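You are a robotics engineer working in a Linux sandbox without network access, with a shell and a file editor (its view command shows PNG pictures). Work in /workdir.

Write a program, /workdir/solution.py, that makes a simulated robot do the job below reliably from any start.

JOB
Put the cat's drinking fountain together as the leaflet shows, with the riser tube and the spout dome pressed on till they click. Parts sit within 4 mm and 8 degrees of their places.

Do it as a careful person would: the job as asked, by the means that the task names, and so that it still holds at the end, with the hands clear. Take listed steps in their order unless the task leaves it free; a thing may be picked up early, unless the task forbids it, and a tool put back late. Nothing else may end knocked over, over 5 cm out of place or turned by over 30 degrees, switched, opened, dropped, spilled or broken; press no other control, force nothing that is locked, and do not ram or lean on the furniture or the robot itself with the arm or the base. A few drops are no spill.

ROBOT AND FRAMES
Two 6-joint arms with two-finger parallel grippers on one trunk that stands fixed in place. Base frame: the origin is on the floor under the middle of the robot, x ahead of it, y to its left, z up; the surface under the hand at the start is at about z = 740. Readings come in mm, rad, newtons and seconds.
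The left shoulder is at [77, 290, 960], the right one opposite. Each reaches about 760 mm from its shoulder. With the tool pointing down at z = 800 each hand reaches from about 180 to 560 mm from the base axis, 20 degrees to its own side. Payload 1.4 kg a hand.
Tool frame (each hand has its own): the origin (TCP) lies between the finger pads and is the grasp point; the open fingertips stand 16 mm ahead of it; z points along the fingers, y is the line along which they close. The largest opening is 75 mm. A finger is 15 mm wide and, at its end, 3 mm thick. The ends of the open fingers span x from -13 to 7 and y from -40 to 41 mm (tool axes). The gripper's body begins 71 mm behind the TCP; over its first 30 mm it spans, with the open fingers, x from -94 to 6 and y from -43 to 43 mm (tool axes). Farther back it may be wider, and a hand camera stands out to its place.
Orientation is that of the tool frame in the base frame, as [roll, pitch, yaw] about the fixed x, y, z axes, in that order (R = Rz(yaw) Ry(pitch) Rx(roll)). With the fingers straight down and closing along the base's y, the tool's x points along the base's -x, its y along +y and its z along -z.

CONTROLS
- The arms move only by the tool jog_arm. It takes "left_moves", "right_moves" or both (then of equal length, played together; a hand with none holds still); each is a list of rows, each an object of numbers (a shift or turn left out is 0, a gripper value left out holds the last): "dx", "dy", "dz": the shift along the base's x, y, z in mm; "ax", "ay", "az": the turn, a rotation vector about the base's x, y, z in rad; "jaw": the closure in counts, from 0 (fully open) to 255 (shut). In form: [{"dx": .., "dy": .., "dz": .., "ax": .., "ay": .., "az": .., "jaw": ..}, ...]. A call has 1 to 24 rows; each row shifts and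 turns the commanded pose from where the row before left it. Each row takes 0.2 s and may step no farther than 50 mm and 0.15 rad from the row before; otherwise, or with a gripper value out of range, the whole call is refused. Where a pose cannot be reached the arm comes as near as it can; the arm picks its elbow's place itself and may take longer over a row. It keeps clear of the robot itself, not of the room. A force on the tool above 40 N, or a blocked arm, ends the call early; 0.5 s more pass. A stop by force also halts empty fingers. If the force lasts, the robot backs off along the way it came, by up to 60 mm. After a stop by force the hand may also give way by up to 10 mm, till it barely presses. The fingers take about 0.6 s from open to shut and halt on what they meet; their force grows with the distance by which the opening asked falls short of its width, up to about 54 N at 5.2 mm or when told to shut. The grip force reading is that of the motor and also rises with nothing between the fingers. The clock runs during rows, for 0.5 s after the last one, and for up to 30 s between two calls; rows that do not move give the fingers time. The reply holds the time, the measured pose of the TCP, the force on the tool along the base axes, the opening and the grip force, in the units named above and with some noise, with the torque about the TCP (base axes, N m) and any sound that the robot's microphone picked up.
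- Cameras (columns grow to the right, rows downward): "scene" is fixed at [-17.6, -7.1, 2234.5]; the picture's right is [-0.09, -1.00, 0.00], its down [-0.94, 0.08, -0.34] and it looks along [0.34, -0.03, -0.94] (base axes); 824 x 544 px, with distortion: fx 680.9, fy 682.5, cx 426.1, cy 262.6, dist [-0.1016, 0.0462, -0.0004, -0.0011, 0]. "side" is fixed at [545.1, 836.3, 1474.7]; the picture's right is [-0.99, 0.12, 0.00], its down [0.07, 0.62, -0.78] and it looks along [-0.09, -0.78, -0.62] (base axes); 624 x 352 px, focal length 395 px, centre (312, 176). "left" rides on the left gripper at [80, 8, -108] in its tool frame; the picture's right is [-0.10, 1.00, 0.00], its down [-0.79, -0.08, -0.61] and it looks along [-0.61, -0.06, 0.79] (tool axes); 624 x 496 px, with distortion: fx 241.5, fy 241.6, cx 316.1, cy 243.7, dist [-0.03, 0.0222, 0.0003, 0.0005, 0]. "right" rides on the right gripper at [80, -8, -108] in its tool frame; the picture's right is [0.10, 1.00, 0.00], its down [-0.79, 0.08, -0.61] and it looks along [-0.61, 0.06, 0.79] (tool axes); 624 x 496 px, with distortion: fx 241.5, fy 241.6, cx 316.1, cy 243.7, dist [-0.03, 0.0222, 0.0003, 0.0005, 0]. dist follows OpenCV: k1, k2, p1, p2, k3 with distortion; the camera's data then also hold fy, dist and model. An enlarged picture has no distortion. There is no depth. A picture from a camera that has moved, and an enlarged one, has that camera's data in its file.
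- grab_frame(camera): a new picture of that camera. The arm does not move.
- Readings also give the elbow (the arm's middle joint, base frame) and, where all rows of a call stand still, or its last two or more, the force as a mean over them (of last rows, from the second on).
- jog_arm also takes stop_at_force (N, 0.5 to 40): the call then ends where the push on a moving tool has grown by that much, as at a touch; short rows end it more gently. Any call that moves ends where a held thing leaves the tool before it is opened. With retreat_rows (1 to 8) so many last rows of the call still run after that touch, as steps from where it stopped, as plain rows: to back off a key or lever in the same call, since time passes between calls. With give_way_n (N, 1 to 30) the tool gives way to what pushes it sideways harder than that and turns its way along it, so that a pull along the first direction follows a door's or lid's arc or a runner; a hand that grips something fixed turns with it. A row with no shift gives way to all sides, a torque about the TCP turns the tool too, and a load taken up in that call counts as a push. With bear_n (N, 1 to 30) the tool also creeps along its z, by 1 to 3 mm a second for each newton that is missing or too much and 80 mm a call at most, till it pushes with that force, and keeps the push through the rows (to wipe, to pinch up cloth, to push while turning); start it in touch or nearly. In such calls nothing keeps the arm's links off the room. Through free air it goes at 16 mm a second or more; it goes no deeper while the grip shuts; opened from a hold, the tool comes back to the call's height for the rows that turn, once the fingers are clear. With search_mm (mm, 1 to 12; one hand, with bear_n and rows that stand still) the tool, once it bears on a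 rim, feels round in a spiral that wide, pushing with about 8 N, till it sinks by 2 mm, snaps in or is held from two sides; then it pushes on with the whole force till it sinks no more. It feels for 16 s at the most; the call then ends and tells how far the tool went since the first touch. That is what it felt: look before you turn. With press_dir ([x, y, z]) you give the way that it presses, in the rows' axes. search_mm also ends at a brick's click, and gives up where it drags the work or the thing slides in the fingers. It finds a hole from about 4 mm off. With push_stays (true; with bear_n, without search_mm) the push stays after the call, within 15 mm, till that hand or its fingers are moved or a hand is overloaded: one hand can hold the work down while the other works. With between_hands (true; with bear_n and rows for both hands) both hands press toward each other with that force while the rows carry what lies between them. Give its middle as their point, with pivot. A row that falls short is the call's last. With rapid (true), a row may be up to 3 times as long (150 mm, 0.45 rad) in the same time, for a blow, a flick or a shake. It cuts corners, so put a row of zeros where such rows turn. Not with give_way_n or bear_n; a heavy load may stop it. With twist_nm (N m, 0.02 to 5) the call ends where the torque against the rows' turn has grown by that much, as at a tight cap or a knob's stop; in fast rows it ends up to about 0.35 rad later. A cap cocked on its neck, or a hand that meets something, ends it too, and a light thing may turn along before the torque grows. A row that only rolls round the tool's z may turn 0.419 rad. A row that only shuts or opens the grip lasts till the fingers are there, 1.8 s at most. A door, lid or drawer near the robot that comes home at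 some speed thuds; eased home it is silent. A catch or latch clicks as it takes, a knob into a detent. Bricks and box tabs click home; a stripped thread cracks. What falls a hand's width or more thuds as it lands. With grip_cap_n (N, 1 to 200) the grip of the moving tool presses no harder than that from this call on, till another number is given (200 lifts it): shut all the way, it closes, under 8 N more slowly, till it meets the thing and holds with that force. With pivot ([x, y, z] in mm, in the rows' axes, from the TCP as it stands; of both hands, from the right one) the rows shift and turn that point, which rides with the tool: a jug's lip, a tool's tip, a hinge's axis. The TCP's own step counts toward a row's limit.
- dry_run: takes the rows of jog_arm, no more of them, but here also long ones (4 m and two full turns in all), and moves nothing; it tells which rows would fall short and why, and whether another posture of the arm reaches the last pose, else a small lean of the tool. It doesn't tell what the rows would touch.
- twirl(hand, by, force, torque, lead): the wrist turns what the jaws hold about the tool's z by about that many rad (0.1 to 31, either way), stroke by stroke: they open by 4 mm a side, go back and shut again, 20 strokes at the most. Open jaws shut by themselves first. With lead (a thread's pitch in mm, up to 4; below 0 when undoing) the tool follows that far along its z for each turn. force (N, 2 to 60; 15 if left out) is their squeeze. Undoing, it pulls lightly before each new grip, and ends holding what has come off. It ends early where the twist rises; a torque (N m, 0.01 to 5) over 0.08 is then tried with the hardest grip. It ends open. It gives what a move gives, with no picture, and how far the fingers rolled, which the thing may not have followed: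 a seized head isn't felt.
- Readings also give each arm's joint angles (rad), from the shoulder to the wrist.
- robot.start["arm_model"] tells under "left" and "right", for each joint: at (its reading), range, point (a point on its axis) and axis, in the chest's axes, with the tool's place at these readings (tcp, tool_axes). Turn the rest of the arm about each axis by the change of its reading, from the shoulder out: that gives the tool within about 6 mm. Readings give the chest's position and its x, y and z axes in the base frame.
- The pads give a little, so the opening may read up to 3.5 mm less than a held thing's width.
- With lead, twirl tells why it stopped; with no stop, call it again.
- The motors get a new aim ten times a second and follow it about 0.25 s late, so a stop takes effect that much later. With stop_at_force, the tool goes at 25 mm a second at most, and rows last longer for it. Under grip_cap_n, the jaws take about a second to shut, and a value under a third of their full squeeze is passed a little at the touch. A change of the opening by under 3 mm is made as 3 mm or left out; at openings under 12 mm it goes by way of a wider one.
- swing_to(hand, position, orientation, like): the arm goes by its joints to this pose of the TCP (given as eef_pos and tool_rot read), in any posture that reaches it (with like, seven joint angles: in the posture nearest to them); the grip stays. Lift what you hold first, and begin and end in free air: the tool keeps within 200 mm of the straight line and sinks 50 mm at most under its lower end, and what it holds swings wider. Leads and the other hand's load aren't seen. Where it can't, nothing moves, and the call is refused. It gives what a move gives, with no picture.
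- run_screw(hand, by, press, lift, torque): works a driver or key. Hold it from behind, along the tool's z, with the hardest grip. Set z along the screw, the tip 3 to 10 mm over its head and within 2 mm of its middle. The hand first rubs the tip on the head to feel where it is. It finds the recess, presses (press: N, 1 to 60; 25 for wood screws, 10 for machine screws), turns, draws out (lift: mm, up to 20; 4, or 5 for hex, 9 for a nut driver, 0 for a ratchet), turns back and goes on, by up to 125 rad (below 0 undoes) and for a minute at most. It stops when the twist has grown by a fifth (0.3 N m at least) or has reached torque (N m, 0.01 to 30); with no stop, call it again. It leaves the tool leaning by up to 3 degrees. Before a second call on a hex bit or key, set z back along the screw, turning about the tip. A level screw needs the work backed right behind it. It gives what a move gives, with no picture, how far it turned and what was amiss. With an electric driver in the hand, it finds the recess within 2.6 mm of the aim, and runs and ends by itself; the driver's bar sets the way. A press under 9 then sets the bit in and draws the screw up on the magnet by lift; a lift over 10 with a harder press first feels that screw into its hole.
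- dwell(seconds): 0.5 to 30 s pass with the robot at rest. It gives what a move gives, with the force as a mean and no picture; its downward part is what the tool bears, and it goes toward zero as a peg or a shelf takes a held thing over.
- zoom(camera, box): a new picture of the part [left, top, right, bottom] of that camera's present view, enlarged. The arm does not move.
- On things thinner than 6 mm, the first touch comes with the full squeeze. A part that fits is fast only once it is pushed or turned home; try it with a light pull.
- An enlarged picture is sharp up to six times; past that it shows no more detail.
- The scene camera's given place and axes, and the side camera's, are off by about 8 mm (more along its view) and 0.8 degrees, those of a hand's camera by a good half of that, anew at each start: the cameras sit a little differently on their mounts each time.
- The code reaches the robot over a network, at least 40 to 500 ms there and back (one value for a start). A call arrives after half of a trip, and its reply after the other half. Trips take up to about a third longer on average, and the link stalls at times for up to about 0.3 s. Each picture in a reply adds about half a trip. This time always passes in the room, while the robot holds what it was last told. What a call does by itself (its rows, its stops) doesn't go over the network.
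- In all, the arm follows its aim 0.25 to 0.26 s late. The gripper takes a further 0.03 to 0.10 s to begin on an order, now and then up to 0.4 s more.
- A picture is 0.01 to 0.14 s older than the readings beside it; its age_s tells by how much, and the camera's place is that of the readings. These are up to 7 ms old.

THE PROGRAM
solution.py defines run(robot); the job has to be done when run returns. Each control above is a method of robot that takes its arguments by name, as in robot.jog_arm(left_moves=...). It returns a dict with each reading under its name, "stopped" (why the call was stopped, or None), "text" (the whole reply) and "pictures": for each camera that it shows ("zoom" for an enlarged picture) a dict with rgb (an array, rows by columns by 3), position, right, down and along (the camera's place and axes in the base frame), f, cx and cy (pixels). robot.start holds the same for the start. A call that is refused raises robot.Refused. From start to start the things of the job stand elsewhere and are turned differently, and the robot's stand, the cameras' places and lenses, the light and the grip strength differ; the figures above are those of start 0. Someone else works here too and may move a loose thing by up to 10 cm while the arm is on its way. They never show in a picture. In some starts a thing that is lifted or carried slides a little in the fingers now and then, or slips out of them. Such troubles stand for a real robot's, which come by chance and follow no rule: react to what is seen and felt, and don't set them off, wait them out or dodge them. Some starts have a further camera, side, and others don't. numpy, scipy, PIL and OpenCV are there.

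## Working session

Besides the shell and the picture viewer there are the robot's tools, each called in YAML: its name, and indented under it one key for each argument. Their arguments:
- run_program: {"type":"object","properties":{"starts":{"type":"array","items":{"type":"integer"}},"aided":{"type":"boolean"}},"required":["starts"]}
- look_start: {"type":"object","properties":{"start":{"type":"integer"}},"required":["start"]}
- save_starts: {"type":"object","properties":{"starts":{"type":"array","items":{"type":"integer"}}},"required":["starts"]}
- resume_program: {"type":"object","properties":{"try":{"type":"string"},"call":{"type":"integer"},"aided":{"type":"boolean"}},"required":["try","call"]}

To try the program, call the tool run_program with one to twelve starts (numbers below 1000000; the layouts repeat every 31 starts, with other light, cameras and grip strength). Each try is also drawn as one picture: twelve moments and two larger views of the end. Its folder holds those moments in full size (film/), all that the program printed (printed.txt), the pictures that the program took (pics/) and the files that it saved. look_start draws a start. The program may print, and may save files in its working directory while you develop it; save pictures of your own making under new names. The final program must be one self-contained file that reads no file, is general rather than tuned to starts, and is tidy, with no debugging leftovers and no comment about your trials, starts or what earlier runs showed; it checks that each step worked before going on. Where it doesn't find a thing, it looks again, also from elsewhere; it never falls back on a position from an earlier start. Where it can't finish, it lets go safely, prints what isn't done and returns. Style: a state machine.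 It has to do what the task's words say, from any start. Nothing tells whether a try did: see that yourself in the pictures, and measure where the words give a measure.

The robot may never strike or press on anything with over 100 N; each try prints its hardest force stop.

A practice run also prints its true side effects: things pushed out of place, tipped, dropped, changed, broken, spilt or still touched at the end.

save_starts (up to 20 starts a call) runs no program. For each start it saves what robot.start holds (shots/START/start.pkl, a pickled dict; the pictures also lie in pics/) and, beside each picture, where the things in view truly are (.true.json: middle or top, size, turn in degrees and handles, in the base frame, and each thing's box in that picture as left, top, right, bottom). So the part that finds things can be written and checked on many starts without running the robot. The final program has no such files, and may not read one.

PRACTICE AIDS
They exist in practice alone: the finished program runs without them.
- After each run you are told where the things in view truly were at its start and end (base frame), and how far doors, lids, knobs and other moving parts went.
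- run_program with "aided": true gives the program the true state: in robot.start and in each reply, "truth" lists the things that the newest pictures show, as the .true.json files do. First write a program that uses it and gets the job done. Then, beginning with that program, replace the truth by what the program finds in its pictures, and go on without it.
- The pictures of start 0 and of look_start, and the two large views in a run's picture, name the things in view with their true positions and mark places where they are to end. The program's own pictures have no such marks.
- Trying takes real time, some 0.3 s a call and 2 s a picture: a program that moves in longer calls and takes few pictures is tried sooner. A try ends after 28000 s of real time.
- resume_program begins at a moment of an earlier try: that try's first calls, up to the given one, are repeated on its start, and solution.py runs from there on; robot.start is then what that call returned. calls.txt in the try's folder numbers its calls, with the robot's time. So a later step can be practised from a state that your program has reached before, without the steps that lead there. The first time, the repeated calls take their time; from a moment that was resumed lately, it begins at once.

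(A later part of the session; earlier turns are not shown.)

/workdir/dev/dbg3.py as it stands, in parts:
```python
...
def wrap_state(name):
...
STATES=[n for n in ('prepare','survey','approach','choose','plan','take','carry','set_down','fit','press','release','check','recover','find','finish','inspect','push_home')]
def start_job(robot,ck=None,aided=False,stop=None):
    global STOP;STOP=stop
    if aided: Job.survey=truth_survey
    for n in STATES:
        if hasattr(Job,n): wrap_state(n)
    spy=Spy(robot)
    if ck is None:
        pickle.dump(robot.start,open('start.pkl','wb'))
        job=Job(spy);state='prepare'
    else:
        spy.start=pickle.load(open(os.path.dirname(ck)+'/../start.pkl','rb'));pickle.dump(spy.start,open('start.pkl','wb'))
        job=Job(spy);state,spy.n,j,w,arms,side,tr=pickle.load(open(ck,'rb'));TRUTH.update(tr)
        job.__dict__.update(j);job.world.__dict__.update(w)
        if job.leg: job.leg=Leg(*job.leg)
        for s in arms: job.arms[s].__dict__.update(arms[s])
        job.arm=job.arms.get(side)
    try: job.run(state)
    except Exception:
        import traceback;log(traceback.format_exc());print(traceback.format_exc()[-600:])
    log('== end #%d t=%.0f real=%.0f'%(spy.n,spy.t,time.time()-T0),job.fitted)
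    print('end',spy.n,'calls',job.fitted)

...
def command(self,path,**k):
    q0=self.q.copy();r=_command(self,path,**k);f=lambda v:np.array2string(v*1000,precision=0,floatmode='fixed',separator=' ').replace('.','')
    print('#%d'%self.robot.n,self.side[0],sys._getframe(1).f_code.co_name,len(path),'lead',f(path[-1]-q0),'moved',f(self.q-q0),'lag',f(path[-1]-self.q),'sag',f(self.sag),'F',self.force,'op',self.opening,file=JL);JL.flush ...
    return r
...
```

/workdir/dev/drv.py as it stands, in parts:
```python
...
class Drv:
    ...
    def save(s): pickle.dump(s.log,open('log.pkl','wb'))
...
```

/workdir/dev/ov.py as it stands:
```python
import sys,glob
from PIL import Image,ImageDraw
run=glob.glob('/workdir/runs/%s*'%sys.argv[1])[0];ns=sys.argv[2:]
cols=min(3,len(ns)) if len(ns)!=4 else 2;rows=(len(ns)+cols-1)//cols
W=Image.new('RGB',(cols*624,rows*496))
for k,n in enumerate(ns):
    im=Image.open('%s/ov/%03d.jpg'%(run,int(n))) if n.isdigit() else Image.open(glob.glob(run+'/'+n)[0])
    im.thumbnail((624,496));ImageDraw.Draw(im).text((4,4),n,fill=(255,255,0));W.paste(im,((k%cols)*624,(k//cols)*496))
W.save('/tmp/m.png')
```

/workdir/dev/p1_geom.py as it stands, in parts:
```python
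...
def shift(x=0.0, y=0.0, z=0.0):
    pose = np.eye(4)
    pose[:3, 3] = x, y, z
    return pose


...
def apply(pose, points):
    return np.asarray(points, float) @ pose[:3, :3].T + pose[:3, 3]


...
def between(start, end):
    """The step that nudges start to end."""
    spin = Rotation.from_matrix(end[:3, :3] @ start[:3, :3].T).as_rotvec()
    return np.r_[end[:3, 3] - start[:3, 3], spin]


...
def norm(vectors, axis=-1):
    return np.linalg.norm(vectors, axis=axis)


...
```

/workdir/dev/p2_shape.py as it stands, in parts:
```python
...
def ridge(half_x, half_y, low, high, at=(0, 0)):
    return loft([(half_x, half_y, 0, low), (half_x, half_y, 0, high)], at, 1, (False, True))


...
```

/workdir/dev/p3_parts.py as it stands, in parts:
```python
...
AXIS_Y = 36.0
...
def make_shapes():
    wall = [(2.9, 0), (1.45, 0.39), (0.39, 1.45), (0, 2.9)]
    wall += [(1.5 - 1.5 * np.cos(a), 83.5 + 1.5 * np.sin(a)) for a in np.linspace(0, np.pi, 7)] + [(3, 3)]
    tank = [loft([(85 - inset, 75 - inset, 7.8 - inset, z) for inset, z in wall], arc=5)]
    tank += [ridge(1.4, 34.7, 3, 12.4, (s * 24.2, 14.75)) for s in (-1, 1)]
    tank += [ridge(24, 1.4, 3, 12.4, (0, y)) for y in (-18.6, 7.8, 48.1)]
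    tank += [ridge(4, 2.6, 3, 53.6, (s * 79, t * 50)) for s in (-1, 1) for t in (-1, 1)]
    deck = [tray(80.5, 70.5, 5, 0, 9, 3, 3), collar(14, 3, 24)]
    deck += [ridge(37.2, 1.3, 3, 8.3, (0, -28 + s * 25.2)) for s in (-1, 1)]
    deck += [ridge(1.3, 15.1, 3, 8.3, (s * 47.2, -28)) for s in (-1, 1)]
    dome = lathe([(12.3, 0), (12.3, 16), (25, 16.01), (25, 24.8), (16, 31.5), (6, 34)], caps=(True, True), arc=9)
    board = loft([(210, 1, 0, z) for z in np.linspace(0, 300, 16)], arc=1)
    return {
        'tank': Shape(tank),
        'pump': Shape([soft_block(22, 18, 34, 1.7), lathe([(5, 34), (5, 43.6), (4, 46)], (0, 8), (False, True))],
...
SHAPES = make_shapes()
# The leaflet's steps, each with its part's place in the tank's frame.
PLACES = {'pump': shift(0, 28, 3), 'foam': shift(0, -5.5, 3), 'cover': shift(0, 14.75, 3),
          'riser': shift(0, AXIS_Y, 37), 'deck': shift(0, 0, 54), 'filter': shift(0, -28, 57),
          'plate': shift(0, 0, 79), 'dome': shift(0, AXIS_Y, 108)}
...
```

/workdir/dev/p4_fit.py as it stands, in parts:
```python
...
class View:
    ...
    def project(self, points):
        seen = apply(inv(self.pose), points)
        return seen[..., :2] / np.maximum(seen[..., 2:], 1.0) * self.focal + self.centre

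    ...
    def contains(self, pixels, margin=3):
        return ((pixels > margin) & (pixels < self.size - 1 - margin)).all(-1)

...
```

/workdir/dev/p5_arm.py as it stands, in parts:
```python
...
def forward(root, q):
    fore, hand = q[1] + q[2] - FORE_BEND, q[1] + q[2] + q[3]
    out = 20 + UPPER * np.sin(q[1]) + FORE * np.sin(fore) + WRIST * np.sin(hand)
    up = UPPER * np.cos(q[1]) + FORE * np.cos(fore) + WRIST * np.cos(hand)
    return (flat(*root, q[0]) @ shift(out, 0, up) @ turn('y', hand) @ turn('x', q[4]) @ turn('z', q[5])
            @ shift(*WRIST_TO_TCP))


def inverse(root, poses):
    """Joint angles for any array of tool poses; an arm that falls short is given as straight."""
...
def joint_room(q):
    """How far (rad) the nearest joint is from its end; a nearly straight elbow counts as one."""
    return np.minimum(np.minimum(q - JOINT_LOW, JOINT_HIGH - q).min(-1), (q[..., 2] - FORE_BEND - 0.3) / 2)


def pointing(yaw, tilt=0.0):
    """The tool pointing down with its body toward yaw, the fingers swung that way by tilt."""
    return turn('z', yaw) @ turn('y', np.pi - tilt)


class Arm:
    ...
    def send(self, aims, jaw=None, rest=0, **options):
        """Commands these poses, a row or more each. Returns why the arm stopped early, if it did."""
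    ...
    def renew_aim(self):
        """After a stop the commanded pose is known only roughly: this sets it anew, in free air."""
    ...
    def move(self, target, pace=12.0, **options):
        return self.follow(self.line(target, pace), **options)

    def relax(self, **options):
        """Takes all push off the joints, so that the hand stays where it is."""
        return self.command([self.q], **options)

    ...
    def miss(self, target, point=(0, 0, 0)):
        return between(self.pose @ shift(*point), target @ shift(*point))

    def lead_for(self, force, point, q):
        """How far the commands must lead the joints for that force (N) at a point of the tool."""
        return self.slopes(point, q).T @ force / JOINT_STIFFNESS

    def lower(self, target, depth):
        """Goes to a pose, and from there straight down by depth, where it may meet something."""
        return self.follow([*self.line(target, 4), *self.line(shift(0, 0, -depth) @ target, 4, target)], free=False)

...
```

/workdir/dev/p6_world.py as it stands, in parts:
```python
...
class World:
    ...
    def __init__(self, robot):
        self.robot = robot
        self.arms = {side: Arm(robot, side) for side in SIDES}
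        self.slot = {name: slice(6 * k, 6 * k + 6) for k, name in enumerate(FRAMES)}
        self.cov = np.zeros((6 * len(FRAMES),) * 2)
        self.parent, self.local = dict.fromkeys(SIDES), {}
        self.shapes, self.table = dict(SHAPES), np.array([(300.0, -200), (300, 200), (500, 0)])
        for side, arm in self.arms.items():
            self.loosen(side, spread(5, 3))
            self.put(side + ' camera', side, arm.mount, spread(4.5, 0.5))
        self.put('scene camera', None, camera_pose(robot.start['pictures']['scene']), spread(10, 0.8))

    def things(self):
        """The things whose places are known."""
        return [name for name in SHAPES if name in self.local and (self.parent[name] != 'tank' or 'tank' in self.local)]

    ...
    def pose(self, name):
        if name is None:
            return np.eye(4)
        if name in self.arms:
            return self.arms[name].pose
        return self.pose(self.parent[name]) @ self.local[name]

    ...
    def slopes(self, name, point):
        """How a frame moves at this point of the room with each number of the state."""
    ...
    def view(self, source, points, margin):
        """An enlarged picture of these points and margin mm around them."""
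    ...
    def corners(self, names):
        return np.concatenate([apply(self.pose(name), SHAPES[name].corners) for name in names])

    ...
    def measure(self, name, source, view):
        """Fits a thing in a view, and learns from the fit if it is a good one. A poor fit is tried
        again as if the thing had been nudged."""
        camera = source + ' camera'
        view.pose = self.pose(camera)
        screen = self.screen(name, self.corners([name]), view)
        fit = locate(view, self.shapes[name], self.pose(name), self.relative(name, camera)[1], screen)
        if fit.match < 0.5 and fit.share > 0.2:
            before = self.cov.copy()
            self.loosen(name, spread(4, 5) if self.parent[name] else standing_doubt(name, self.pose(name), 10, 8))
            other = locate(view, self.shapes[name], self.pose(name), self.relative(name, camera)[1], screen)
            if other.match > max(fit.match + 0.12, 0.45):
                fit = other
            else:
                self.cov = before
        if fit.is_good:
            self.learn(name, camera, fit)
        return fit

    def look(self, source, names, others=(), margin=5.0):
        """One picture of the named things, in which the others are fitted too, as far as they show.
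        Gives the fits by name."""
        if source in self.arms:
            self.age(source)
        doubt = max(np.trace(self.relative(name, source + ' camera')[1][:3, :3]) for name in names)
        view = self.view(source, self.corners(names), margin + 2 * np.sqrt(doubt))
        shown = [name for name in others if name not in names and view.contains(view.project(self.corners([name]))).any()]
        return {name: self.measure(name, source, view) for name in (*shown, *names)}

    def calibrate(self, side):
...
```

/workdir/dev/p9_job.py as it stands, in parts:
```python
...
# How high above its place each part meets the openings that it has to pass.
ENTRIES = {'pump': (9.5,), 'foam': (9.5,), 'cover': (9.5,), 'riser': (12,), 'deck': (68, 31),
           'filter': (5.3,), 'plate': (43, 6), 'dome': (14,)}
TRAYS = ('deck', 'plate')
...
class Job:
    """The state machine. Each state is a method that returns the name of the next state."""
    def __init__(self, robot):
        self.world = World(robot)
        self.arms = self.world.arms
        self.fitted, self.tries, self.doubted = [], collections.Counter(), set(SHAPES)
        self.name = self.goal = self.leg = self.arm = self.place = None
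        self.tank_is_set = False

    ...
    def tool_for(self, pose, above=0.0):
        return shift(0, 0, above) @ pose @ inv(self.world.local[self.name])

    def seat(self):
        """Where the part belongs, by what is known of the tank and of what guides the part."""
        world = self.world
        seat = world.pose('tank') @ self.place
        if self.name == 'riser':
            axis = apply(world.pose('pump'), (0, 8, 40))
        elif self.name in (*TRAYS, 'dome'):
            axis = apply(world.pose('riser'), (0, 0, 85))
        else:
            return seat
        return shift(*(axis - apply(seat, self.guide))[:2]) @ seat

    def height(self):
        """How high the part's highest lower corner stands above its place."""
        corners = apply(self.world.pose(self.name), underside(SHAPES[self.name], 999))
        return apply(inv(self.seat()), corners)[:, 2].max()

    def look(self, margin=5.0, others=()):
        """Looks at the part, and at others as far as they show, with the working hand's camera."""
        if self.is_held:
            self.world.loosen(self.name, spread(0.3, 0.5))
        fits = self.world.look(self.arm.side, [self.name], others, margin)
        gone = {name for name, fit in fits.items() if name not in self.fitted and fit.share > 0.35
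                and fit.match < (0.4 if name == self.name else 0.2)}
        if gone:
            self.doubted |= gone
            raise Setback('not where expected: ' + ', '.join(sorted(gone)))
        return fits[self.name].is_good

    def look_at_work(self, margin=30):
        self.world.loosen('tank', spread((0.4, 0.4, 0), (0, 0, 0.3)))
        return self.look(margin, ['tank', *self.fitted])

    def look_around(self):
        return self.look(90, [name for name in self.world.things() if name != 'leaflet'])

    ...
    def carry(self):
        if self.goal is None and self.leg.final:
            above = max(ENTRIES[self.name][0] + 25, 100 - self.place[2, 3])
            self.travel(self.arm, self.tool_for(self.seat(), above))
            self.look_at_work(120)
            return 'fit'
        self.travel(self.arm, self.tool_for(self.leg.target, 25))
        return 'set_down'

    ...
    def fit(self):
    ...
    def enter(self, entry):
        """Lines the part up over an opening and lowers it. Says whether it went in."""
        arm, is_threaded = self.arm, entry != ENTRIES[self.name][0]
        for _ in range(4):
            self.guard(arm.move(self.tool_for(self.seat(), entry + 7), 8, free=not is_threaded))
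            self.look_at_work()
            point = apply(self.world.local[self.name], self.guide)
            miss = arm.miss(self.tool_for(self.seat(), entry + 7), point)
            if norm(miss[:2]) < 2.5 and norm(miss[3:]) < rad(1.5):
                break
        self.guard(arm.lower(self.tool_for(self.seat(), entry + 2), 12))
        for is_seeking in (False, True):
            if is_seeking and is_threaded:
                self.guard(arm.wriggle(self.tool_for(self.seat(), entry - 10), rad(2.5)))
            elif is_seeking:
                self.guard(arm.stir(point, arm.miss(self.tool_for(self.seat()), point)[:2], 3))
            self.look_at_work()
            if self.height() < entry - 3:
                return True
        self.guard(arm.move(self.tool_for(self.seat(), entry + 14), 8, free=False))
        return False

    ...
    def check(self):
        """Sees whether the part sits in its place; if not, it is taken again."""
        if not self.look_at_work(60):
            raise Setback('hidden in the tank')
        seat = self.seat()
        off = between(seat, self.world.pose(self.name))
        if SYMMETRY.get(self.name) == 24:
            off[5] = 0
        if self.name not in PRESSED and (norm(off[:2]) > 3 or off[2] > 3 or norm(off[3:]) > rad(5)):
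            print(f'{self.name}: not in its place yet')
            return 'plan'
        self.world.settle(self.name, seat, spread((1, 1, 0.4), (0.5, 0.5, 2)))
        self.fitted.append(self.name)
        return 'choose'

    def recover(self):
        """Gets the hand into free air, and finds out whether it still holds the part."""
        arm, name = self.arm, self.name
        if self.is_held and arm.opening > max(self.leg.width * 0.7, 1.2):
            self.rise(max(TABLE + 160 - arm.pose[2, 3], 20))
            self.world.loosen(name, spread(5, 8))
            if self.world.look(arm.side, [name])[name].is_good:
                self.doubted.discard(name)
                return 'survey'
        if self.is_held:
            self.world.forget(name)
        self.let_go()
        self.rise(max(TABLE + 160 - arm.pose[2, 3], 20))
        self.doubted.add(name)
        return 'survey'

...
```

```bash
cd /workdir; grep -E ' see .* (foam|pump) ' runs/019_start18/log.txt | awk -F'#' '{split($2,a," "); if (a[1]>=68 && a[1]<=116) print}' | cut -c1-150; python dev/ov.py 019_start18 73 75 77 82 112 114
```

```text
  #68 see left foam m=0.55 sh=0.65 d=[ 0.6  0.7  1.1  2.4 -1.4 -0.1] sd=[1.7 1.9 2.0 3.0 3.0 3.1] 0.2s
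  #71 see left pump m=0.49 sh=0.88 d=[ 0.4 -0.2  0.4 -0.1  0.3 -0.0] sd=[0.4 0.4 0.4 0.5 0.5 0.4] 0.7s
  #71 see left foam m=0.71 sh=0.74 d=[ 0.1 -0.5  0.0  0.1 -0.3  0.0] sd=[1.5 1.5 1.6 3.1 3.1 3.1] 0.3s
  #73 see left pump m=0.59 sh=0.81 d=[-0.2 -1.3 -0.8  0.4  0.6 -0.2] sd=[2.8 2.5 2.1 0.8 0.8 0.8] 0.1s
  #73 see left foam m=0.59 sh=0.48 d=[ 0.3 -0.3 -0.7  0.4  0.3  0.2] sd=[0.6 0.7 0.9 1.2 1.3 1.6] 0.0s
  #75 see left pump m=0.57 sh=0.80 d=[ 1.4  1.4 -0.4  0.2  0.2  0.0] sd=[1.7 1.5 1.0 0.5 0.5 0.5] 0.2s
  #75 see left foam m=0.58 sh=0.40 d=[ 0.1 -0.2 -1.5  3.8  4.6 -0.9] sd=[0.5 0.7 0.6 0.9 0.9 1.1] 0.2s
  #77 see left pump m=0.58 sh=0.79 d=[-0.2  0.6  0.1  0.0  0.1 -0.0] sd=[0.6 0.6 0.9 0.3 0.3 0.4] 0.1s
  #77 see left foam m=0.57 sh=0.22 d=[-5.4  5.5 -4.7 -2.3 -1.6  0.1] sd=[2.3 2.1 2.4 1.4 1.3 1.4] 0.2s
  #82 see left pump m=0.55 sh=0.88 d=[-0.5 -0.9 -0.1 -0.3  2.0 -0.3] sd=[0.3 0.3 0.3 0.4 0.4 0.3] 0.3s
  #82 see left foam m=0.55 sh=0.77 d=[ 3.5 -1.8  4.2  7.4  6.1  0.0] sd=[1.9 2.1 1.7 4.4 4.3 3.7] 0.7s
  #86 see right pump m=0.63 sh=0.54 d=[ 0.2  0.2  0.5 -0.2 -0.5  0.2] sd=[0.5 0.4 0.6 0.6 0.7 0.4] 0.0s
  #86 see right foam m=0.63 sh=0.69 d=[ 0.2 -0.5 -0.6 -0.3  0.2 -0.1] sd=[0.7 0.8 1.0 1.5 1.5 1.0] 0.1s
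  #88 see right foam m=0.82 sh=0.26 d=[ 0.9 -1.0  1.6  0.2  0.3  0.1] sd=[1.6 1.8 1.2 1.3 1.3 0.8] 0.1s
  #92 see right foam m=0.37 sh=0.66 d=[-1.4  1.8  1.8  1.1 -0.6 -1.5] sd=[1.8 1.8 2.0 3.0 3.0 3.1] 0.3s
  #94 see right foam m=0.57 sh=0.58 d=[-5.2  5.2 -0.8  7.4  8.9  1.1] sd=[5.3 5.3 5.4 8.6 8.6 8.6] 0.1s
  #97 see right pump m=0.58 sh=0.95 d=[-0.0  0.2  0.2  0.3  0.1  0.0] sd=[0.4 0.4 0.4 0.6 0.6 0.4] 0.0s
  #97 see right foam m=0.74 sh=0.67 d=[-0.3  0.0  1.8 -3.8 -2.6 -0.6] sd=[1.6 1.6 1.7 3.4 3.4 3.3] 0.5s
  #99 see right pump m=0.60 sh=0.62 d=[ 1.7  0.5 -0.8  0.4 -0.8 -0.3] sd=[2.6 3.0 2.2 0.8 0.9 0.8] 0.2s
  #99 see right foam m=0.65 sh=0.64 d=[-0.4  0.7  1.4 -0.3 -0.4  0.0] sd=[0.7 0.8 1.2 1.5 1.6 1.5] 0.1s
  #101 see right pump m=0.59 sh=0.60 d=[-0.5  0.5  0.2  0.1 -0.2 -0.0] sd=[1.3 1.7 0.9 0.5 0.6 0.5] 0.2s
  #101 see right foam m=0.70 sh=0.63 d=[ 0.0  0.1  0.3 -0.1 -0.2  0.1] sd=[0.4 0.4 0.6 0.8 0.8 0.7] 0.0s
  #103 see right pump m=0.55 sh=0.64 d=[-0.4  0.7 -0.9  0.0 -0.1  0.1] sd=[0.7 0.8 0.9 0.4 0.4 0.4] 0.1s
  #103 see right foam m=0.73 sh=0.53 d=[ 0.0  0.0  0.1 -0.1 -0.1 -0.0] sd=[0.4 0.4 0.5 0.6 0.7 0.7] 0.0s
  #105 see right pump m=0.57 sh=0.59 d=[ 0.7 -1.0  0.3 -0.0 -0.1  0.0] sd=[0.8 0.9 0.5 0.3 0.4 0.4] 0.1s
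  #105 see right foam m=0.75 sh=0.54 d=[ 0.0 -0.0  0.0 -0.0 -0.1 -0.0] sd=[0.4 0.4 0.5 0.6 0.7 0.7] 0.0s
  #108 see right pump m=0.58 sh=0.61 d=[ 0.2  0.1  0.1  0.0 -0.0 -0.1] sd=[0.8 0.8 1.1 0.3 0.4 0.4] 0.1s
  #108 see right foam m=0.75 sh=0.53 d=[ 0.0 -0.0  0.0 -0.0 -0.0 -0.0] sd=[0.4 0.4 0.4 0.7 0.7 0.7] 0.0s
  #110 see right pump m=0.57 sh=0.61 d=[ 0.2 -0.7  0.0 -0.0 -0.0  0.0] sd=[0.6 0.6 0.5 0.3 0.3 0.4] 0.0s
  #110 see right foam m=0.73 sh=0.53 d=[ 0.0 -0.0  0.0 -0.0 -0.0  0.0] sd=[0.4 0.4 0.4 0.7 0.7 0.7] 0.0s
  #112 see right pump m=0.58 sh=0.68 d=[-0.2  0.1  0.2  0.0 -0.0 -0.1] sd=[0.5 0.5 0.5 0.3 0.3 0.4] 0.0s
  #112 see right foam m=0.74 sh=0.52 d=[-0.0 -0.0 -0.0 -0.0  0.0  0.0] sd=[0.4 0.4 0.4 0.7 0.7 0.7] 0.0s
  #114 see right pump m=0.54 sh=0.67 d=[ 0.3  0.3 -0.5 -0.0 -0.1 -0.1] sd=[0.6 0.6 0.5 0.2 0.3 0.4] 0.1s
  #114 see right foam m=0.75 sh=0.50 d=[-0.0 -0.0  0.0 -0.0  0.0 -0.0] sd=[0.4 0.4 0.4 0.7 0.7 0.7] 0.0s
  #116 see right pump m=0.58 sh=0.66 d=[ 0.1 -0.5 -0.1  0.0 -0.0  0.0] sd=[0.7 0.8 0.4 0.2 0.3 0.4] 0.1s
  #116 see right foam m=0.74 sh=0.51 d=[ 0.0 -0.1 -0.0 -0.0  0.0 -0.0] sd=[0.4 0.4 0.4 0.7 0.7 0.7] 0.0s
```

View /tmp/m.png

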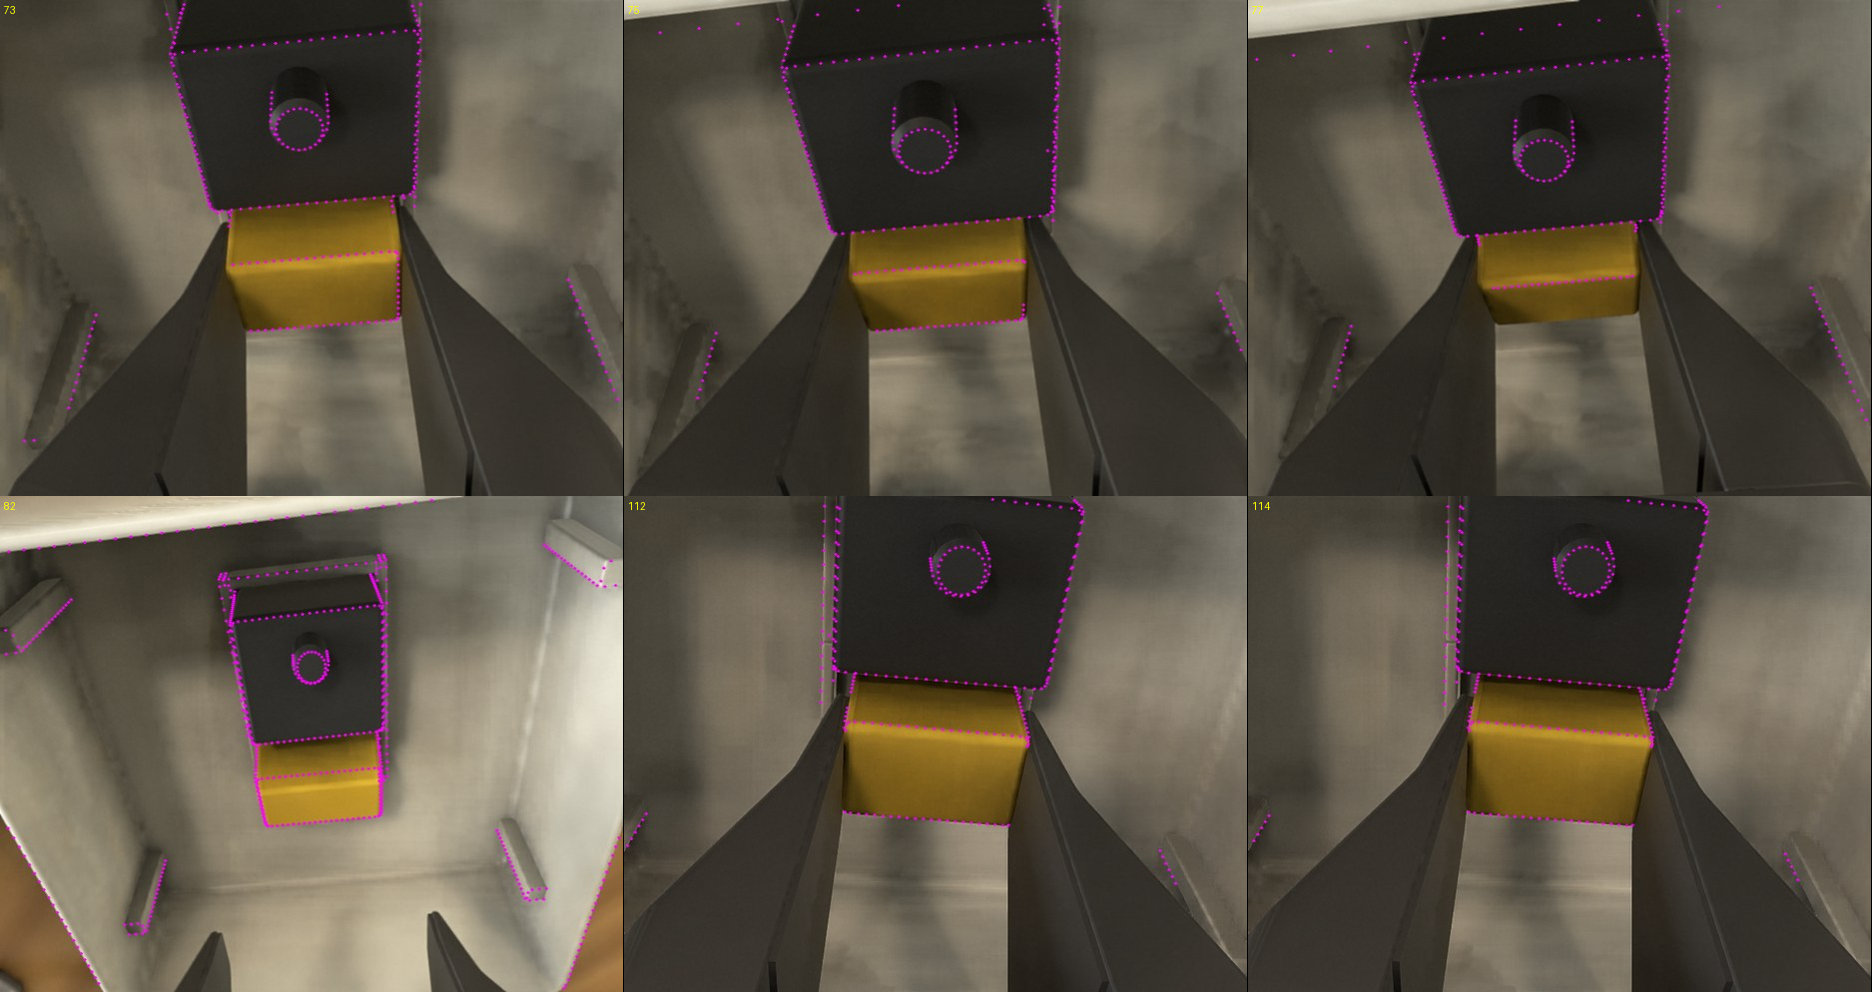

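```bash
cd /workdir; n=$(grep -n 'approach cover' runs/019_start18/log.txt | head -1 | cut -d: -f1); tail -n +$n runs/019_start18/log.txt | grep -vE ' see ' | grep -E '==|enter|lower|stir|press|!!|heard' | cut -c1-165 | head -62
```

```text
== #208 t=354 real=599 approach cover 
== #212 t=366 real=610 take cover true c=[507.0, 228.0, 760.0] yaw=-149.0 tilt=0 z=[740.0, 780.0] | est [507.5 228.2 739.9] yaw -149.2 lean 0.1
  !! TRUTH moved cover [508.0, 228.0, 760.0] -150.0 -> [508.0, 227.0, 761.0] -169.0 #215
== #217 t=372 real=620 carry cover true c=[508.0, 227.0, 792.0] yaw=-169.0 tilt=1 z=[771.0, 813.0] | est [507.8 225.8 773.1] yaw -168.5 lean 2.2
== #220 t=381 real=636 fit cover 
  #223 lower l [-0.1 -1.3 -5.9  0.6  0.7  0.0] -> [ 0.9 -2.0  2.2 -0.1  0.3 -0.2] F [-0.6  2.1  5.7] calls 1 
  #225 stir l  F [-0.8  1.   6.2] calls 1 
  enter 9.5 False height 20.8 [-0.6  1.0 20.8 -0.1 -0.0 -0.0]
  #232 lower l [ 0.4 -0.6 -4.5 -0.2 -0.0 -0.0] -> [ 1.2 -1.6  2.4 -0.2 -0.1 -0.0] F [-0.2  1.   7.7] calls 1 
  #234 stir l  F [0.  0.  5.3] calls 1 
  enter 9.5 False height 20.7 [-1.9  2.8 20.4  0.2  0.4  0.4]
  #241 lower l [ 0.5 -0.4 -5.9 -0.1  0.1  0.0] -> [ 1.8 -2.3  2.6 -0.2  0.3 -0.0] F [0.  1.  5.6] calls 1 
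  #243 stir l  F [ 0.5 -1.6  6.8] calls 1 
  enter 9.5 False height 21.6 [-1.2  2.6 21.2  0.4  0.3  0.1]
  #250 lower l [ 1.5 -1.3 -5.1 -0.2 -0.1  0.0] -> [ 0.1 -0.1  2.7 -0.0  0.2  0.0] F [ 0.9 -0.2  7.5] calls 1 
  #252 stir l  F [-0.3  0.5  5.5] calls 1 
  enter 9.5 False height 22.4 [-0.1  2.3 22.2  0.2 -0.0  0.0]
!! setback does not go in
== #254 t=432 real=737 recover cover true c=[315.0, -13.0, 784.0] yaw=45.0 tilt=0 z=[763.0, 804.0] | est [316.2 -11.2 765.5] yaw 44.9 lean 0.3
== #256 t=435 real=743 survey cover 
== #256 t=435 real=743 choose cover true c=[315.0, -11.0, 884.0] yaw=45.0 tilt=0 z=[863.0, 904.0] | est [315.2 -10.4 865.5] yaw 44.9 lean 0.2
== #256 t=435 real=743 plan cover 
== #256 t=435 real=743 carry cover true c=[315.0, -11.0, 884.0] yaw=45.0 tilt=0 z=[863.0, 904.0] | est [315.2 -10.4 865.5] yaw 44.9 lean 0.2
== #258 t=437 real=748 fit cover 
  #261 lower l [ 0.4  0.2 -6.4 -0.1 -0.0 -0.1] -> [ 0.4 -0.2  2.6 -0.2 -0.1  0.1] F [0.  0.2 5.8] calls 1 
  #263 stir l  F [-0.6 -0.1  4.1] calls 1 
  enter 9.5 False height 22.1 [-0.9  1.1 21.7  0.4  0.3  0.4]
  #268 lower l [-0.2  1.0 -4.1  0.1  0.3  0.0] -> [ 1.0  0.1  2.5 -0.2 -0.1  0.0] F [0.9 0.  6.4] calls 1 
  #270 stir l  F [0.8 1.2 4.9] calls 1 
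  enter 9.5 False height 20.5 [-1.0  1.0 20.0  0.5  0.1  0.0]
  #275 lower l [ 0.6 -0.5 -3.5 -0.3  0.2 -0.1] -> [-0.3 -0.4 10.8 -0.1  0.4 -0.1] F [-0.6 -0.3  3.3] calls 1 
  enter 9.5 True height 1.2 [-0.2  0.3  0.8 -0.0 -0.5  0.2]
== #277 t=468 real=807 release cover true c=[316.0, -13.0, 764.0] yaw=45.0 tilt=0 z=[744.0, 785.0] | est [317.3 -13.5 743.9] yaw 45.1 lean 0.2
== #280 t=473 real=811 check cover 
== #281 t=473 real=813 choose cover true c=[316.0, -13.0, 764.0] yaw=45.0 tilt=0 z=[744.0, 784.0] | est [316.7 -12.8 743.3] yaw 45.3 lean 0.1
== #281 t=473 real=813 plan riser 
== #281 t=473 real=813 approach riser 
== #285 t=485 real=824 take riser true c=[256.0, -257.0, 790.0] yaw=-114.0 tilt=0 z=[748.0, 833.0] | est [ 256.  -256.6  748. ] yaw -114.0 lean 0.0
== #290 t=490 real=831 carry riser true c=[256.0, -256.0, 826.0] yaw=-114.0 tilt=0 z=[784.0, 869.0] | est [ 256.5 -256.6  783.9] yaw -114.3 lean 0.1
== #293 t=498 real=843 fit riser 
  #298 lower r [ 0.4 -0.5 -3.9  0.4 -0.3  0.9] -> [ 0.9 -0.9  3.9 -0.3  0.2 -0.4] F [ 0.  -0.5  7.5] calls 1 
  #300 stir r  F [-0.9 -1.4  3.5] calls 1 
  enter 12 False height 27.5 [ 1.4  0.6 27.4  0.2 -0.5  0.0]
  #305 lower r [-0.7 -1.0 -6.4 -0.4  0.5  0.5] -> [-0.7 -1.5  9.3 -0.0  0.3 -0.3] F [ 0.4 -0.1  1.5] calls 1 
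  enter 12 True height 5.2 [ 1.9  0.9  5.1  0.1 -0.4  0.5]
== #306 t=519 real=878 press riser true c=[312.0, -5.0, 826.0] yaw=14.0 tilt=0 z=[784.0, 869.0] | est [313.8  -3.2 782.4] yaw 15.3 lean 0.4
  #322 press r  F [-0.2  0.   5.7] calls 16 
!! setback no click
== #322 t=540 real=909 recover riser true c=[312.0, -5.0, 826.0] yaw=14.0 tilt=0 z=[784.0, 869.0] | est [314.1  -3.8 782.2] yaw 15.4 lean 0.3
== #324 t=541 real=913 survey riser 
== #324 t=541 real=913 choose riser true c=[313.0, -4.0, 868.0] yaw=14.0 tilt=0 z=[826.0, 911.0] | est [315.1  -3.4 825.3] yaw 12.4 lean 0.6
== #324 t=541 real=913 plan riser 
== #324 t=541 real=913 carry riser true c=[313.0, -4.0, 868.0] yaw=14.0 tilt=0 z=[826.0, 911.0] | est [315.1  -3.4 825.3] yaw 12.4 lean 0.6
== #326 t=544 real=919 fit riser 
  #329 lower r [ 0.8  0.3 -6.1 -0.4 -0.0  1.4] -> [-0.3 -0.5  9.3 -0.1  0.2 -0.2] F [-0.1 -0.1  3.2] calls 1 
  enter 12 True height 5.2 [ 1.1  0.1  5.1  0.4 -0.3 -0.1]
== #330 t=550 real=931 press riser true c=[313.0, -6.0, 826.0] yaw=43.0 tilt=0 z=[784.0, 869.0] | est [313.1  -4.  782.5] yaw 44.7 lean 0.5
  #346 press r  F [-1.6 -0.7  4.7] calls 16 
!! setback no click
== #346 t=571 real=977 recover riser true c=[313.0, -6.0, 826.0] yaw=43.0 tilt=0 z=[784.0, 869.0] | est [312.6  -3.3 782.2] yaw 44.9 lean 0.4
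== #348 t=572 real=982 survey riser 
== #348 t=572 real=982 choose riser true c=[313.0, -5.0, 867.0] yaw=43.0 tilt=0 z=[824.0, 909.0] | est [313.8  -3.6 823.9] yaw 44.9 lean 0.3
```

```bash
cd /workdir; grep -E ' see .* (pump|tank|cover) ' runs/019_start18/log.txt | awk -F'#' '{split($2,a," "); if (a[1]>=220 && a[1]<=297) print}' | awk '{split($0,b,"d=\\["); split(b[2],c," "); if (c[1]^2+c[2]^2+c[3]^2>3 || NR<7) print}' | cut -c1-140; python dev/ov.py 019_start18 222 224 226 281 293 297
```

```text
  #220 see left tank m=0.77 sh=0.61 d=[-14.6  -9.4  -2.5  -0.6   0.9  -0.1] sd=[7.0 6.9 5.1 1.6 1.6 1.7] 0.3s
  #220 see left pump m=0.64 sh=0.40 d=[-1.9  1.2  1.7 10.4 15.4 -2.0] sd=[0.3 0.4 0.4 0.5 0.5 0.2] 0.7s
  #220 see left cover m=0.70 sh=0.89 d=[-0.4 -0.5 -0.2 -0.4  0.6  0.1] sd=[1.5 1.5 1.5 3.1 3.1 3.0] 0.3s
  #222 see left tank m=0.80 sh=0.29 d=[-1.0 -0.1 -1.4  0.0  0.1 -0.0] sd=[2.8 2.6 2.2 0.7 0.8 0.7] 0.1s
  #222 see left cover m=0.66 sh=0.71 d=[ 0.1  0.1  0.2 -0.0 -0.1 -0.0] sd=[0.5 0.5 0.5 0.7 0.7 0.6] 0.0s
  #224 see left tank m=0.80 sh=0.26 d=[ 0.4 -0.2 -0.3  0.0 -0.1  0.0] sd=[0.6 0.6 1.0 0.3 0.3 0.4] 0.1s
  #240 see left tank m=0.80 sh=0.28 d=[-0.4  1.7  0.1  0.2  0.2  0.3] sd=[1.3 1.1 0.8 0.3 0.3 0.4] 0.1s
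  #281 see left tank m=0.88 sh=0.51 d=[-0.7  0.5  1.7  0.3 -0.2 -0.1] sd=[3.5 3.3 2.5 0.8 0.8 0.8] 0.2s
  #293 see right tank m=0.86 sh=0.51 d=[ 1.0  2.9  3.0  1.0 -0.1 -0.4] sd=[8.3 8.1 5.4 1.7 1.7 2.1] 0.2s
  #295 see right tank m=0.82 sh=0.22 d=[ 0.9 -1.7 -0.3 -0.0  0.1 -0.3] sd=[2.4 2.2 1.5 0.6 0.6 0.6] 0.1s
```

View /tmp/m.png

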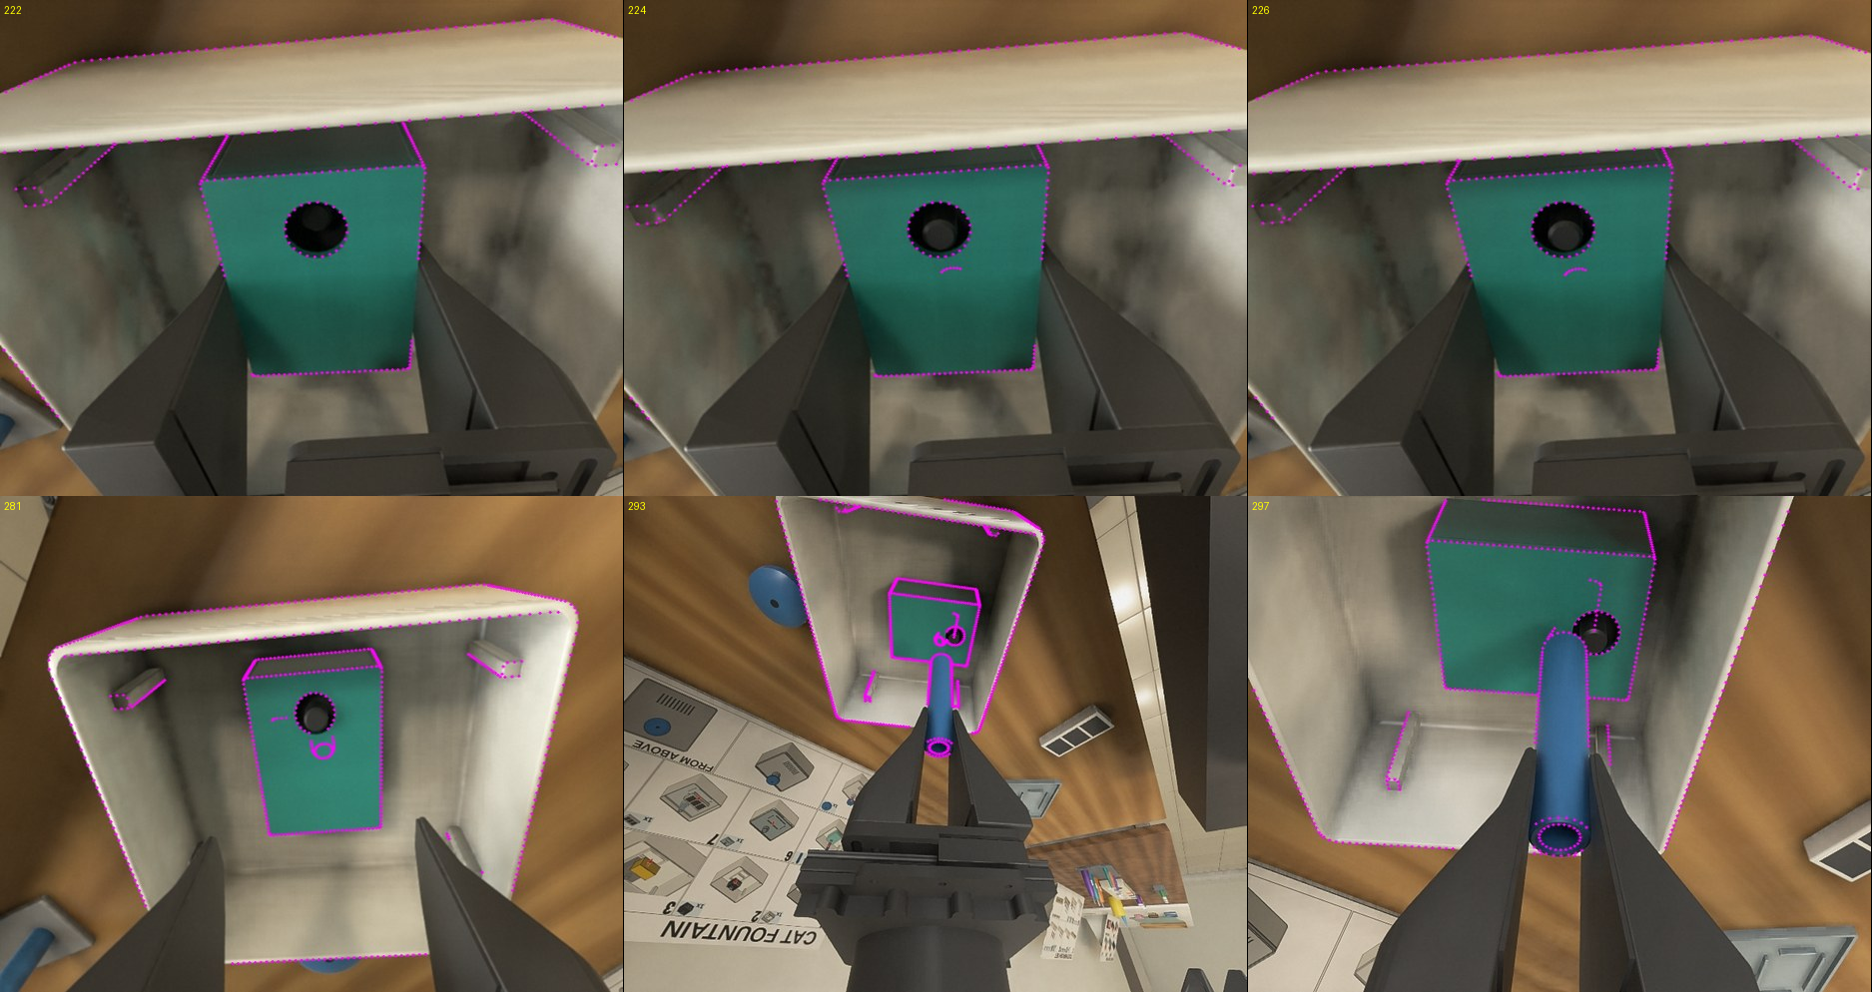

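```bash
cd /workdir/dev && python - <<'EOF'
def sub(f,a,b,c=1):
    s=open(f).read(); assert a in s,(f,a); open(f,'w').write(s.replace(a,b,c))
f='p3_parts.py'
sub(f,"+ [(3, 3)]","+ [(3, 4)]")
sub(f,"ridge(1.4, 34.7, 3, 12.4,","ridge(1.4, 34.7, 4, 12.2,")
sub(f,"ridge(24, 1.4, 3, 12.4,","ridge(24, 1.4, 4, 12.2,")
sub(f,"ridge(4, 2.6, 3, 53.6,","ridge(4, 2.6, 4, 53.8,")
sub(f,"""PLACES = {'pump': shift(0, 28, 3), 'foam': shift(0, -5.5, 3), 'cover': shift(0, 14.75, 3),
          'riser': shift(0, AXIS_Y, 37),""","""PLACES = {'pump': shift(0, 28, 4), 'foam': shift(0, -5.5, 4), 'cover': shift(0, 14.75, 4),
          'riser': shift(0, AXIS_Y, 38),""")
f='p6_world.py'
sub(f,"        if fit.match < 0.5 and fit.share > 0.2:\n","        if fit.match < 0.5 and fit.share > 0.2 and name not in self.fitted:\n")
sub(f,"        self.shapes, self.table =","        self.fitted = []\n        self.shapes, self.table =")
f='p9_job.py'
sub(f,"self.fitted, self.tries, self.doubted = [], collections.Counter(), set(SHAPES)","self.fitted, self.tries, self.doubted = self.world.fitted, collections.Counter(), set(SHAPES)")
sub(f,"""{'pump': (9.5,), 'foam': (9.5,), 'cover': (9.5,), 'riser': (12,), 'deck': (68, 31),
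           'filter': (5.3,), 'plate': (43, 6), 'dome': (14,)}""","""{'pump': (8.2,), 'foam': (8.2,), 'cover': (8.2,), 'riser': (12,), 'deck': (69, 31),
           'filter': (5.3,), 'plate': (44, 6), 'dome': (15,)}""")
sub(f,"""        if self.name == 'riser':
            axis = apply(world.pose('pump'), (0, 8, 40))
        elif self.name in (*TRAYS, 'dome'):
            axis = apply(world.pose('riser'), (0, 0, 85))
        else:
            return seat
""","""        if self.name == 'riser':
            axis = apply(world.pose('pump'), (0, 8, 40))
        elif self.name in (*TRAYS, 'dome'):
            axis = apply(world.pose('riser'), (0, 0, 85))
        else:
            return seat
""")
sub(f,"    def look(self, margin=5.0, others=()):","    def look(self, margin=5.0, others=(), framed=()):")
sub(f,"        fits = self.world.look(self.arm.side, [self.name], others, margin)\n","        fits = self.world.look(self.arm.side, [*others, self.name], [self.name, *framed], margin)\n")
sub(f,"""    def look_at_work(self, margin=30):""","""    def look_at_work(self, margin=3):""")
sub(f,"return self.look(margin, ['tank', *self.fitted])","return self.look(margin, ['tank', *self.fitted], ['tank'])")
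sub(f,"self.look_at_work(120)","self.look_at_work(20)")
sub(f,"self.look_at_work(60)","self.look_at_work()")
sub(f,"return self.look(90, [name for name in self.world.things() if name != 'leaflet'])","return self.look(90, [name for name in self.world.things() if name not in ('leaflet', self.name)])")
sub(f,"self.world.look(arm.side, [name])[name]","self.world.look(arm.side, [name], [name])[name]")
f='p6_world.py'
sub(f,'''    def look(self, source, names, others=(), margin=5.0):
        """One picture of the named things, in which the others are fitted too, as far as they show.
        Gives the fits by name."""''','''    def look(self, source, names, framed, margin=5.0):
        """Takes a picture of the framed things, and fits the named ones. Gives the fits by name."""''')
sub(f,"for name in names)\n        view = self.view(source, self.corners(names),","for name in framed)\n        view = self.view(source, self.corners(framed),")
sub(f,'''        shown = [name for name in others if name not in names and view.contains(view.project(self.corners([name]))).any()]
        return {name: self.measure(name, source, view) for name in (*shown, *names)}
''','''        return {name: self.measure(name, source, view) for name in names
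                if name in framed or view.contains(view.project(self.corners([name]))).any()}
''')
sub('dbg3.py',"        if job.leg:","        job.fitted=job.world.fitted\n        if job.leg:")
EOF
cat > e1.py <<'EOF'
import os
def exp_zone(job):
    r=job.world.robot;arm=job.arms['right'];rng=np.random.default_rng(1);out=[]
    while len(out)<420:
        T=shift(rng.uniform(170,330),rng.uniform(-420,200),rng.choice([760,760,800,860,920]))@pointing(rng.uniform(-np.pi,np.pi),rad(rng.choice([-15,0,12,24,36])))
        q=inverse(arm.root,T)
        if joint_room(q)<0.05: continue
        path=[forward(arm.root,arm.q+(inverse(arm.root,shift(0,0,max(1000-T[2,3],0))@T)-arm.q)*k) for k in(.33,.66,1)]+[T]
        rows=[];last=arm.aim
        for P in path: rows.append(dict(zip(('dx','dy','dz','ax','ay','az'),between(last,P).tolist())));last=P
        try: t=r.dry_run(right_moves=rows)['text']
        except r.Refused as e: t='REFUSED '+str(e)
        out.append((T,q,t))
    pickle.dump(out,open('zone.pkl','wb'))
def to_fit(job,name):
    job.run_until=None
    state='prepare'
    while state!='fit':
        if state=='choose' and job.tank_is_set: job.name,job.goal=name,None;state='plan'
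        state=getattr(job,state)()
def raster(arm,point,push,amp,sweep,rows,axis):
    W=np.linalg.inv(arm.slopes(point,arm.q)[:2,3:5]);size=norm(W)*0.7
    mid=arm.q+arm.lead_for((0,0,-push),point,arm.q)+np.r_[0,JOINT_PLAY[1],0,0,0,0]
    path=[]
    for k in range(rows):
        s=np.zeros(2);s[axis]=amp*(1,0,-1,0)[k%4]*size;s[1-axis]=sweep*np.sin(2*np.pi*k/rows)*size
        path.append(mid+np.r_[0,0,0,s,0.012*np.sin(0.55*k)])
    return arm.command([*path,mid])
def exp_seek(job,name):
    to_fit(job,name);arm=job.arm;entry=ENTRIES[name][0];rng=np.random.default_rng(2)
    for trial in range(24):
        how=('builtin','raster','raster2')[trial%3]
        a=rng.uniform(0,6.28);off=shift(2*np.cos(a),2*np.sin(a),0)
        for _ in range(2):
            arm.move(off@job.tool_for(job.seat(),entry+7),8);job.look_at_work()
        point=apply(job.world.local[name],job.guide);t0=job.world.robot.t
        arm.lower(off@job.tool_for(job.seat(),entry+2),9)
        h0=job.height();m=arm.miss(job.tool_for(job.seat()),point);tank=TRUTH['tank'];hs=[]
        if h0>entry-3:
            if how=='builtin':
                st=arm.send([],rest=2,bear_n=4,search_mm=5,press_dir=[0,0,-1]);hs.append(round(job.height(),1));arm.aim=arm.read;arm.aim_is_sure=False
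            else:
                for k in range(4):
                    raster(arm,point,2.0,(9,12,12,15)[k] if how=='raster' else 14,3.5 if how=='raster' else 5,23,k%2);hs.append(round(job.height(),1))
                    if job.height()<entry-3: break
        t1=job.world.robot.t;job.look_at_work()
        log('TRIAL',trial,how,'miss',m[:2].round(1),'h0 %.1f'%h0,hs,'h %.1f'%job.height(),'true z',TRUTH[name]['foot_top_z'],'tank',TRUTH['tank']['centre'],TRUTH['tank']['yaw'],'t %.0f'%(t1-t0),'F',arm.force)
        arm.move(job.tool_for(job.seat(),entry+20),8,free=False)
        if not arm.aim_is_sure: arm.renew_aim()
def exp_foam(job):
    state='prepare';job.tank_is_set=True
    while state!='take':
        if state=='choose': job.name,job.goal='foam',None;state='plan'
        state=getattr(job,state)()
    w,arm,leg=job.world,job.arm,job.leg
    job.look();arm.move(w.pose('foam')@leg.take,8);job.look();pts=w.corners(['foam'])
    for jaw in (44,35,28,22,15,0,50):
        st=arm.relax(jaw=jaw,rest=6);v=w.view(arm.side,pts,10)
        log('FOAM',jaw,arm.opening,arm.reply[arm.side+'_finger_force'],TRUTH['foam'],st)
        Image.fromarray(v.rgb).save('foam%02d.png'%jaw);pickle.dump((v.pose,v.focal,v.centre,w.pose('foam'),arm.pose,arm.opening),open('foam%02d.pkl'%jaw,'wb'))
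def experiment(robot):
    Job.survey=truth_survey
    for n in STATES:
        if hasattr(Job,n): wrap_state(n)
    job=Job(Spy(robot));n=int(os.getcwd().split('start')[-1])
    try:
        if n==18: exp_seek(job,'cover')
        else: exp_zone(job);exp_foam(job)
    except Exception:
        import traceback;log(traceback.format_exc());print(traceback.format_exc()[-600:])
EOF
cat > ../solution.py <<'EOF'
for _f in('h','dbg2','dbg3','e1'): exec(open('/workdir/dev/%s.py'%_f).read())
def run(robot):
    experiment(robot)
EOF
cd ..; python -c "exec(open('solution.py').read())"
```

```text
(no output)
```

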